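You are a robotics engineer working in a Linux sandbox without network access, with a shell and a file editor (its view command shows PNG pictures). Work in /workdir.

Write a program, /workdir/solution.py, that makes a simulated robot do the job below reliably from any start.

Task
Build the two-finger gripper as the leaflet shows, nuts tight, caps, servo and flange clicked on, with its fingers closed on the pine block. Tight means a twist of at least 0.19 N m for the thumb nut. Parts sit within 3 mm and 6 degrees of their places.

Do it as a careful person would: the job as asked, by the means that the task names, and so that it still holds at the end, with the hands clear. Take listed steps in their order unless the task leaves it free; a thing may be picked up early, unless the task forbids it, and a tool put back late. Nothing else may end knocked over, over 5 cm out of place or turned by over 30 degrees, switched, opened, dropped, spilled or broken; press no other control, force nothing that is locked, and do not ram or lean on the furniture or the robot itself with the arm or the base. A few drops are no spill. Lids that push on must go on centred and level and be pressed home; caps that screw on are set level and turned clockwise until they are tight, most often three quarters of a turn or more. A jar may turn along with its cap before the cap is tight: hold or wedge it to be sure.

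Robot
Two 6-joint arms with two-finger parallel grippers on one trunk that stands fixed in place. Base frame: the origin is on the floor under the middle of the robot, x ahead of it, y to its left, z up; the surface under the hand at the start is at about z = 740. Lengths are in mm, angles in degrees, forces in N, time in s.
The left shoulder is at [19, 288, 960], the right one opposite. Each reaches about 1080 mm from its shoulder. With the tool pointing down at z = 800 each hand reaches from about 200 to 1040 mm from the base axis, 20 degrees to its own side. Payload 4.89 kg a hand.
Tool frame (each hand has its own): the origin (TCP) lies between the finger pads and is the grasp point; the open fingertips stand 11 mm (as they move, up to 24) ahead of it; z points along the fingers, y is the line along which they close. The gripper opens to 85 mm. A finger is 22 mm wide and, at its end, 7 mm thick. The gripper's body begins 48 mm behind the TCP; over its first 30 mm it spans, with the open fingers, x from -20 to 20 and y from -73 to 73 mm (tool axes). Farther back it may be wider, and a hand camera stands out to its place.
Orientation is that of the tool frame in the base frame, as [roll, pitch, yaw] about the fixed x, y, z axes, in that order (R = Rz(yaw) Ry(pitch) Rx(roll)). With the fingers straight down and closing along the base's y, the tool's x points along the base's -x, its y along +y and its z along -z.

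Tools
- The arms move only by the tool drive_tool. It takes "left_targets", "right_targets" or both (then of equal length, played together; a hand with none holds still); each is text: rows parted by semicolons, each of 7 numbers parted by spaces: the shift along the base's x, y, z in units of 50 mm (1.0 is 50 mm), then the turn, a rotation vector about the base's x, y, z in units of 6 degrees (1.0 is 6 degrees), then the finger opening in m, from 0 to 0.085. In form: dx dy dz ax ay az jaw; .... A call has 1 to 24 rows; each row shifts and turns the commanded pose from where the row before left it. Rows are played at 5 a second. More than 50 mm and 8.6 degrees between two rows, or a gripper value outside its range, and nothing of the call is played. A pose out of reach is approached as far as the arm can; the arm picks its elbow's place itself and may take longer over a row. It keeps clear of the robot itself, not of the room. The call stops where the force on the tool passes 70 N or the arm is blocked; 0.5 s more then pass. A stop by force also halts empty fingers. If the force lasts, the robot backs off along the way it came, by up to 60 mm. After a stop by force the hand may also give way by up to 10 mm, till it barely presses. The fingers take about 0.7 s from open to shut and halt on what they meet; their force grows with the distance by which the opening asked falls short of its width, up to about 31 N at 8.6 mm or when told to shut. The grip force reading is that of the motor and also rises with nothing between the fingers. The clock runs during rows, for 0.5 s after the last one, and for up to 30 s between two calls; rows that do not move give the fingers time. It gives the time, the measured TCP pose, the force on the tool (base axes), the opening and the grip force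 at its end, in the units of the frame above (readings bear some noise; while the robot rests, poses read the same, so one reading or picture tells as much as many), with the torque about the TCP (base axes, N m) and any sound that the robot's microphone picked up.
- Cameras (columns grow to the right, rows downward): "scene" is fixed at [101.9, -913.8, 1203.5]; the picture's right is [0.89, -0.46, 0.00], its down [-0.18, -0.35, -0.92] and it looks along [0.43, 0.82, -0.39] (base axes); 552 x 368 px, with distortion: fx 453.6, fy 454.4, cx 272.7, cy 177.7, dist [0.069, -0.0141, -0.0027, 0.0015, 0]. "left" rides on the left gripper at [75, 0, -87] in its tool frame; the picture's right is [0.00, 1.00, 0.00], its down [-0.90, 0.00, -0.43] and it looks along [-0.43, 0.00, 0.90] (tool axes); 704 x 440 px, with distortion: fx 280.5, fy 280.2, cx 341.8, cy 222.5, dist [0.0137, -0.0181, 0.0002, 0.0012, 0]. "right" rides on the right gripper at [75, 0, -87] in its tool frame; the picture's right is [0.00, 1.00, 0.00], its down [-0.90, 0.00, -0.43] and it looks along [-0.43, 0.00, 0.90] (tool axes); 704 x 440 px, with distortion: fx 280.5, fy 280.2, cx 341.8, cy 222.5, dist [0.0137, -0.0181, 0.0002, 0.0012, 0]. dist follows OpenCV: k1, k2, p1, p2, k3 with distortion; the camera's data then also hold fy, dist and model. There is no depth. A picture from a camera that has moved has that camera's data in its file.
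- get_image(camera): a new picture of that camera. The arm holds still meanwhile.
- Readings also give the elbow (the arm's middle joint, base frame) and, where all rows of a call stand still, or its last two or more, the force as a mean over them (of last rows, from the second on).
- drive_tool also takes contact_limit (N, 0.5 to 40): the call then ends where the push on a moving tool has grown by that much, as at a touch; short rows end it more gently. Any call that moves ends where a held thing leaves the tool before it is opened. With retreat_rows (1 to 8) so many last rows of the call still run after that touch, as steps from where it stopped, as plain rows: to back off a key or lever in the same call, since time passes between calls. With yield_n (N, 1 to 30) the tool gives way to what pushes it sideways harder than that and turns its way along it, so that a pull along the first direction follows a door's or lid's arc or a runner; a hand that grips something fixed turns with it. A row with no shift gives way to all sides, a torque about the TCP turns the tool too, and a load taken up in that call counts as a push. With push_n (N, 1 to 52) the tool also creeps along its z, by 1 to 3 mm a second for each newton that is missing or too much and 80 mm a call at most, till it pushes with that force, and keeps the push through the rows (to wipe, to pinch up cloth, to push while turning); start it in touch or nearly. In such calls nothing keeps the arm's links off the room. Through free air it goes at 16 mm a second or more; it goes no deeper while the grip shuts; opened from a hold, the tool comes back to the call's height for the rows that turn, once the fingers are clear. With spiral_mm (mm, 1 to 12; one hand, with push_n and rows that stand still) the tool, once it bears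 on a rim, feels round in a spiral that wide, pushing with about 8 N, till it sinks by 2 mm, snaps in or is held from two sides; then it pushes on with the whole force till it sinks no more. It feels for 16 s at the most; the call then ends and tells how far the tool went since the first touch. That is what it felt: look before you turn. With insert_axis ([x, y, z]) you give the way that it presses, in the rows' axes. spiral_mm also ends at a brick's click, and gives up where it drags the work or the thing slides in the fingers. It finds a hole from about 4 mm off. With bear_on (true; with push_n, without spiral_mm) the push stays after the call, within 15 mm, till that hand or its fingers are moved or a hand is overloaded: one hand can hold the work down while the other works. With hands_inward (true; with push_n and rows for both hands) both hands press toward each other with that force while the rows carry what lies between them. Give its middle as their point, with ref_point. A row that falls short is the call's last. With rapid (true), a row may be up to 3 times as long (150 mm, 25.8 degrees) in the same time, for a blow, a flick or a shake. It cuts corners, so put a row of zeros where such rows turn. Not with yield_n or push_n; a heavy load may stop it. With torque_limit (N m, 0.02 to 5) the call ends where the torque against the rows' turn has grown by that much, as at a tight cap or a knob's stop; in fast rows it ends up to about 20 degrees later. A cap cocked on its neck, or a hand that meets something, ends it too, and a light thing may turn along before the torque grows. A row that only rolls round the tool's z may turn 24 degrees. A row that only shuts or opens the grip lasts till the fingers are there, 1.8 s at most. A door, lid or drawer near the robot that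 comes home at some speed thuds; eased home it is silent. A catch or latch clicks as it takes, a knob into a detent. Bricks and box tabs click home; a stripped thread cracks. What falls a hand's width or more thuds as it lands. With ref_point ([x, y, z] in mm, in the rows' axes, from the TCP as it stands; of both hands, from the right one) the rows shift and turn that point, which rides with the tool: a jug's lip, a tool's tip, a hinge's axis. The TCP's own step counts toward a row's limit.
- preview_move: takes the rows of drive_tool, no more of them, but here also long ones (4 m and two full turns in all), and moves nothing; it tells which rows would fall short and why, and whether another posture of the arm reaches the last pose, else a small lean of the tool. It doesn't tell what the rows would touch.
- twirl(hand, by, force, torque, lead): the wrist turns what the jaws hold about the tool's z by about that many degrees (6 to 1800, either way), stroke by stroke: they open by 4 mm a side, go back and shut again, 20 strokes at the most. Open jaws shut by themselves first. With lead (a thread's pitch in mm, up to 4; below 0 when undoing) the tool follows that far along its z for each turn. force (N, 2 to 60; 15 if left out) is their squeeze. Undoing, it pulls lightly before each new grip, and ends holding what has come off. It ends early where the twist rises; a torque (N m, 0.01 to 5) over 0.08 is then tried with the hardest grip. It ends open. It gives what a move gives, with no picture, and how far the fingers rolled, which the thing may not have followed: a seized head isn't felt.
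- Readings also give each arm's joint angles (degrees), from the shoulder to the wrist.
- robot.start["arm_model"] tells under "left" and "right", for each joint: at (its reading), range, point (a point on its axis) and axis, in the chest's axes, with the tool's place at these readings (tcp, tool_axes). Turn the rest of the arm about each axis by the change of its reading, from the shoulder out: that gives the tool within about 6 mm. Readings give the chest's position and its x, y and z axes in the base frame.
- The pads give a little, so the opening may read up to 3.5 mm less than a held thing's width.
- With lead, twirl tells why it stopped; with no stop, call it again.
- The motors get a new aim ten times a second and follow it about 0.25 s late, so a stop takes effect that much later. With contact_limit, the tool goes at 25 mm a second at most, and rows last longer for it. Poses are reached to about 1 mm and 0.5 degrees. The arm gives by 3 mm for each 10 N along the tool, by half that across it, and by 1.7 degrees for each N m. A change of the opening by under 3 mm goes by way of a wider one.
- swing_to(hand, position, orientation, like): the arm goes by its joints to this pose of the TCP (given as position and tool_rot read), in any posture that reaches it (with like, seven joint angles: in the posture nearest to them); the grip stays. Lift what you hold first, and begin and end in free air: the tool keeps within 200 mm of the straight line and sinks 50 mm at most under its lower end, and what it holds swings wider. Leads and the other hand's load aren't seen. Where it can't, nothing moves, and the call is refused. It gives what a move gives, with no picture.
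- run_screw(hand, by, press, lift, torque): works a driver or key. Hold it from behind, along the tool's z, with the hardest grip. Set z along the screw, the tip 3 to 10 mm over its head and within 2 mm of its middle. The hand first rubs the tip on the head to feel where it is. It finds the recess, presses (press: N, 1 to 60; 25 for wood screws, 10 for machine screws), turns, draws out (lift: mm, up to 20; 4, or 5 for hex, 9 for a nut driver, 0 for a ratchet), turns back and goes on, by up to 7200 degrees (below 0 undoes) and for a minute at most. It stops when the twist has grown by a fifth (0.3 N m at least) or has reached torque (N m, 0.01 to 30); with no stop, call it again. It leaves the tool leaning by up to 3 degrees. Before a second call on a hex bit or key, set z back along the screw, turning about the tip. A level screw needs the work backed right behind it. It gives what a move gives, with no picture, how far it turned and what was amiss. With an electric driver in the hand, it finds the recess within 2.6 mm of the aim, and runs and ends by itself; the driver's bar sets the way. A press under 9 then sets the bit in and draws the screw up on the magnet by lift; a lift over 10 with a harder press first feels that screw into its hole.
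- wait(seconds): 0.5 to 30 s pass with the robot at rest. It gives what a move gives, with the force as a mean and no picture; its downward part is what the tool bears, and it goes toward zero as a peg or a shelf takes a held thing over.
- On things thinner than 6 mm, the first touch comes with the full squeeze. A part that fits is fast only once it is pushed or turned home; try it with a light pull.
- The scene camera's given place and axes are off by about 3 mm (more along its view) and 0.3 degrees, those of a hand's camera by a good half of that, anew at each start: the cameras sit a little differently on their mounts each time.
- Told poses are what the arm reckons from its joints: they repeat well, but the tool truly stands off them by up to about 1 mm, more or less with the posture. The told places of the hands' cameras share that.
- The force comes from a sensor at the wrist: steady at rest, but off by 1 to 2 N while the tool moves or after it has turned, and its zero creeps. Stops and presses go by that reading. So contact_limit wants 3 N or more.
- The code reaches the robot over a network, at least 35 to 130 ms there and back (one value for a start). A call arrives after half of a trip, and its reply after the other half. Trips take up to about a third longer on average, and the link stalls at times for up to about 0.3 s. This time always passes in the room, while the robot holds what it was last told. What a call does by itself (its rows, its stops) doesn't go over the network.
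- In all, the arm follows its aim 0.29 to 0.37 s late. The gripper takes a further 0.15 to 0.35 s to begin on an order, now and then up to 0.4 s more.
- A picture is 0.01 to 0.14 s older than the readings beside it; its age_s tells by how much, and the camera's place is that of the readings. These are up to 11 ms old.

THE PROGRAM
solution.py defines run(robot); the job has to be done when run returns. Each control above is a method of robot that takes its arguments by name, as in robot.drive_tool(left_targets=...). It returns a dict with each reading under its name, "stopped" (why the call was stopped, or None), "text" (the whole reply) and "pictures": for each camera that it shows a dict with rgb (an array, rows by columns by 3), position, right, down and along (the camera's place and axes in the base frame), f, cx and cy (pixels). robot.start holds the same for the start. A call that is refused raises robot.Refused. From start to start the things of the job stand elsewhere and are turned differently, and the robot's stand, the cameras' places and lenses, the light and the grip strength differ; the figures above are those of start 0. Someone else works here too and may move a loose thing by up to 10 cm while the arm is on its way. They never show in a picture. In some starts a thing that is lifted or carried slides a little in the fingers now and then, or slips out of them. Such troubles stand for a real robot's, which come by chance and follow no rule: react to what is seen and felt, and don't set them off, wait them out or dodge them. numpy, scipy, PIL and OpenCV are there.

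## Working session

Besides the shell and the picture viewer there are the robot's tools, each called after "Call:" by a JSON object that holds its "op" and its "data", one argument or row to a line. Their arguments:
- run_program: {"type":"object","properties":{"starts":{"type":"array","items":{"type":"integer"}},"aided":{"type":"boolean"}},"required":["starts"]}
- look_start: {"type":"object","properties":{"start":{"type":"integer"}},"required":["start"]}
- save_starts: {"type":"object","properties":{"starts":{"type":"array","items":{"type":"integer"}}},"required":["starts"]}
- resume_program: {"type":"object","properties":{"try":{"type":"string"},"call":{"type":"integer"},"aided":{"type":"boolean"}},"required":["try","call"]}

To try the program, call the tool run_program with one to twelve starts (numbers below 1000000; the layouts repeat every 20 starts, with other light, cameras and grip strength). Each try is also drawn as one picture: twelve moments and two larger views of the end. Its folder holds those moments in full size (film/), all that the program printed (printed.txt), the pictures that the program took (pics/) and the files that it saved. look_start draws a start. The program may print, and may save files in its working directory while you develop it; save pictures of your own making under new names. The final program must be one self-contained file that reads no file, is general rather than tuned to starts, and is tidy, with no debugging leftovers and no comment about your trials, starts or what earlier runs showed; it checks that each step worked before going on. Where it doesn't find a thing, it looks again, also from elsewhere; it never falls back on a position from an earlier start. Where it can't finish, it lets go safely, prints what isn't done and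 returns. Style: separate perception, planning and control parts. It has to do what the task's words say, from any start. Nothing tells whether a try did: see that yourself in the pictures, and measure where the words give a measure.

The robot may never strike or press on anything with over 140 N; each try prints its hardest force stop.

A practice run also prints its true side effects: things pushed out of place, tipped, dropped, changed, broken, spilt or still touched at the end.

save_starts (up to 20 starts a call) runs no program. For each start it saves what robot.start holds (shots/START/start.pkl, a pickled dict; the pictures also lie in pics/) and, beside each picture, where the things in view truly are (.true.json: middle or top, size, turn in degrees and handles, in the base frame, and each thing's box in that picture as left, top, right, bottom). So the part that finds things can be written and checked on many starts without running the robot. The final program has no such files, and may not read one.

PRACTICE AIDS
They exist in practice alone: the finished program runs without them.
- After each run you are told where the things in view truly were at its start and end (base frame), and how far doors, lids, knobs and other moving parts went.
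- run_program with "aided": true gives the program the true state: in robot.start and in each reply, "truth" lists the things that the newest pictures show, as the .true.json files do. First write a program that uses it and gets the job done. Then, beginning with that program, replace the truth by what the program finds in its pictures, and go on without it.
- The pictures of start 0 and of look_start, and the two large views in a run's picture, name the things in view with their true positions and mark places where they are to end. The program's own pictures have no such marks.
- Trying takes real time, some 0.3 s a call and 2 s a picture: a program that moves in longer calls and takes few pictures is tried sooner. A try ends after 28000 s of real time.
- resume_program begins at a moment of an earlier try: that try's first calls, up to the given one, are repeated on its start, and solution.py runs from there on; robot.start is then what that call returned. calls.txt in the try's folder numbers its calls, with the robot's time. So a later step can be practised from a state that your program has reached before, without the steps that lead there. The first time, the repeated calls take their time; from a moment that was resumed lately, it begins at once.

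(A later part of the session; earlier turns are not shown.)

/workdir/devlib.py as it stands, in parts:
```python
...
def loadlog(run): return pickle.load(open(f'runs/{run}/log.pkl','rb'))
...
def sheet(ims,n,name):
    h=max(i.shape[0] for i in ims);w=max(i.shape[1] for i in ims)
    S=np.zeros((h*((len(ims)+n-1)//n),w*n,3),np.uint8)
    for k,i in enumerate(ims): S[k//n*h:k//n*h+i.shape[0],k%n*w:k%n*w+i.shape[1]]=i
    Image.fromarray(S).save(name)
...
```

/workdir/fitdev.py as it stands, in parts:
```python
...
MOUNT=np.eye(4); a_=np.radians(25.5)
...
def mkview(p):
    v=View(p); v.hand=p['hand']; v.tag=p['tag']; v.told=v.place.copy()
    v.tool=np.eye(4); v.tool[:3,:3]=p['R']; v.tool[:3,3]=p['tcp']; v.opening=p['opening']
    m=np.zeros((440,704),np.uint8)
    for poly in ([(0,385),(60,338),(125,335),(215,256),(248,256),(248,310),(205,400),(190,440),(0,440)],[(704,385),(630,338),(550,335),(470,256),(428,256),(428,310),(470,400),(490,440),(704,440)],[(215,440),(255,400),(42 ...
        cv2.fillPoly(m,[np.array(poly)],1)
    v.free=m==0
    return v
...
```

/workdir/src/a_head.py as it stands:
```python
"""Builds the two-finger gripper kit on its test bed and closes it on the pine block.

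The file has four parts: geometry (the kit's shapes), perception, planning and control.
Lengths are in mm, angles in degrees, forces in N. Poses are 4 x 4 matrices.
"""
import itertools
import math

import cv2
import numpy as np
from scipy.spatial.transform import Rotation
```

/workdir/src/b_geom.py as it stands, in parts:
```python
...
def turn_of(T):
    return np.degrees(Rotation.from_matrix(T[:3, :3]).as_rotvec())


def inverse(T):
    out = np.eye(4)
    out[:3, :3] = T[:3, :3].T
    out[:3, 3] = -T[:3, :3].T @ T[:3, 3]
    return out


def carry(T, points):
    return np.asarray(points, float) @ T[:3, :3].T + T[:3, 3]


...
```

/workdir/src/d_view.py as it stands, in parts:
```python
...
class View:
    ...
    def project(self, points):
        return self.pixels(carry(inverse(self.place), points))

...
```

View /workdir/tmp/r.png

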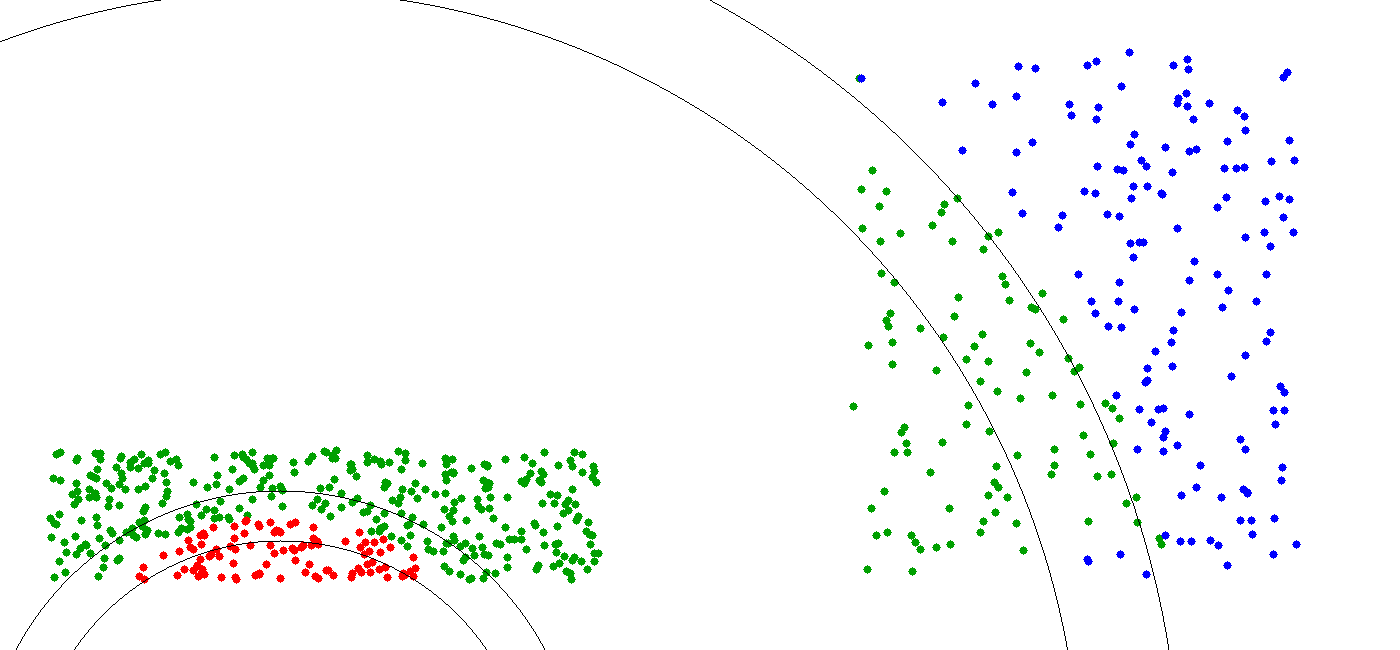

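View /workdir/tmp/mos.png

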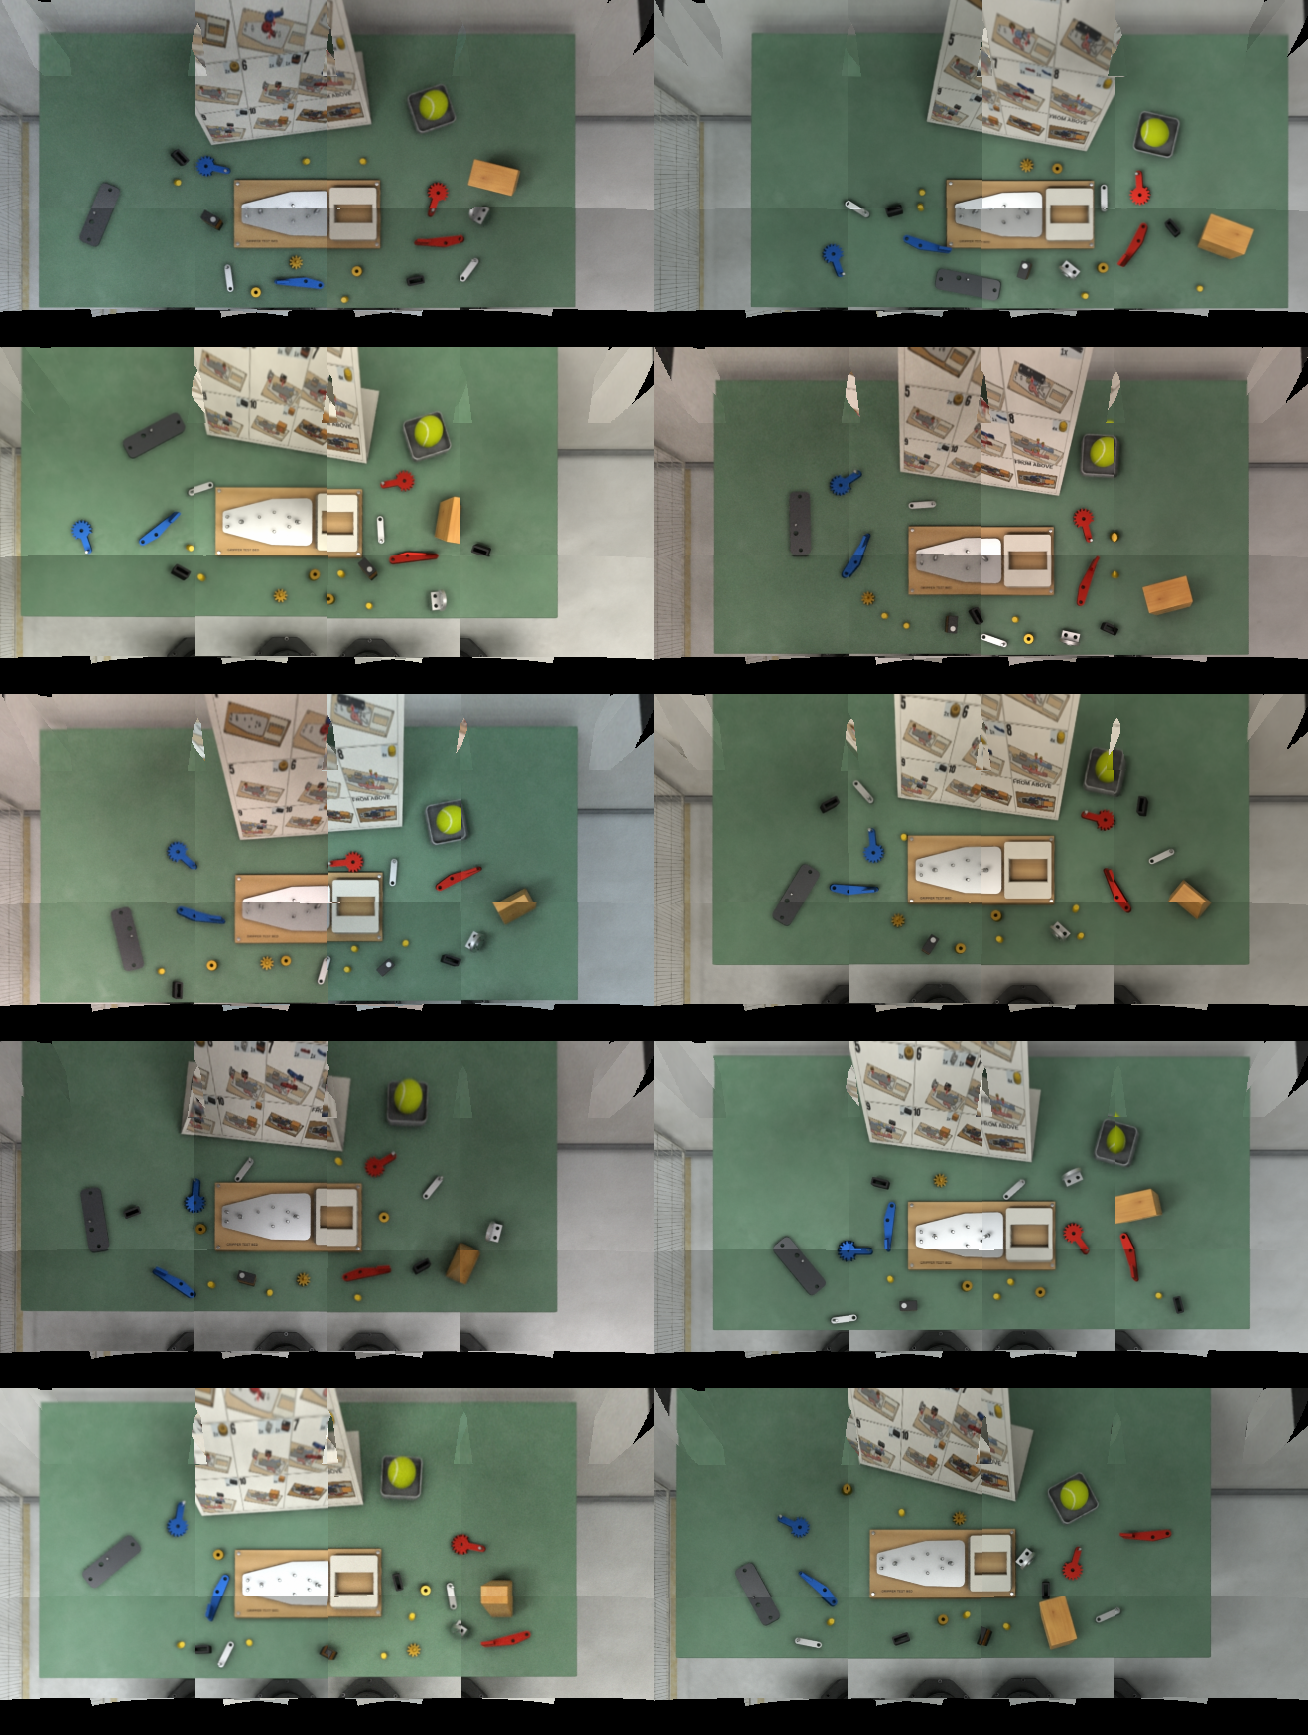

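```bash
cd /workdir
cat > t7.py <<'E'
from fitdev import *
L=loadlog('005_start0')
print([(p['tag'],p['hand'],p.get('opening')) for p in L])
ims=[]
for p in [L[0],L[3],L[5],L[7]]:
    v=mkview(p); w=p['opening']; a=-32.4+math.sqrt(57.15**2-(w/2-5.5)**2)
    H=v.tool@np.diag([-1.,1,-1,1]); C=inverse(H)@v.place; print(w,C[:3,3],turn_of(inverse(MOUNT)@inverse(v.tool)@v.place))
    im=cv2.resize((255*(v.rgb[200:,100:600]/255.)**.5).astype(np.uint8),None,fx=1.5,fy=1.5,interpolation=cv2.INTER_CUBIC)
    for s in (1,-1):
        for hx,y0,y1,z0,z1,col in ((11,0,7,0,38,(255,0,0)),(13.5,7,14,8,38,(0,255,0)),(19.5,0,28,38,60,(0,0,255))):
            c=np.array([[x*hx,s*(w/2+y),z-a] for x in(-1,1) for y in(y0,y1) for z in(z0,z1)])
            uv=(v.project(carry(H,c))-(100,200)+.5)*1.5-.5
            cv2.polylines(im,[cv2.convexHull(uv.astype(np.int32))],True,col,1)
    ims.append(im)
ims+=[(255*(p['rgb']/255.)**.5).astype(np.uint8)[40:400] for p in L[8:12]]
sheet(ims,2,'tmp/f.png')
E
python t7.py
```

```text
[('open', 'left', 85.1), ('open', 'left', 70.4), ('open', 'left', 55.2), ('open', 'left', 40.3), ('open', 'left', 25.3), ('open', 'left', 15.2), ('open', 'left', 4.8), ('open', 'left', 0.0), ('side', 'right', 85.1), ('side', 'right', 85.1), ('side', 'right', 85.1), ('side', 'right', 85.1), ('side', 'right', 85.1), ('side', 'right', 85.1), ('side', 'right', 85.1), ('side', 'right', 85.1)]
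85.1 [-74.55   0.18  87.53] [ 0.13 -0.07  0.02]
40.3 [-74.55   0.18  87.53] [ 0.13 -0.07  0.02]
15.2 [-74.55   0.18  87.53] [ 0.13 -0.07  0.02]
0.0 [-74.55   0.18  87.53] [ 0.13 -0.07  0.03]
```

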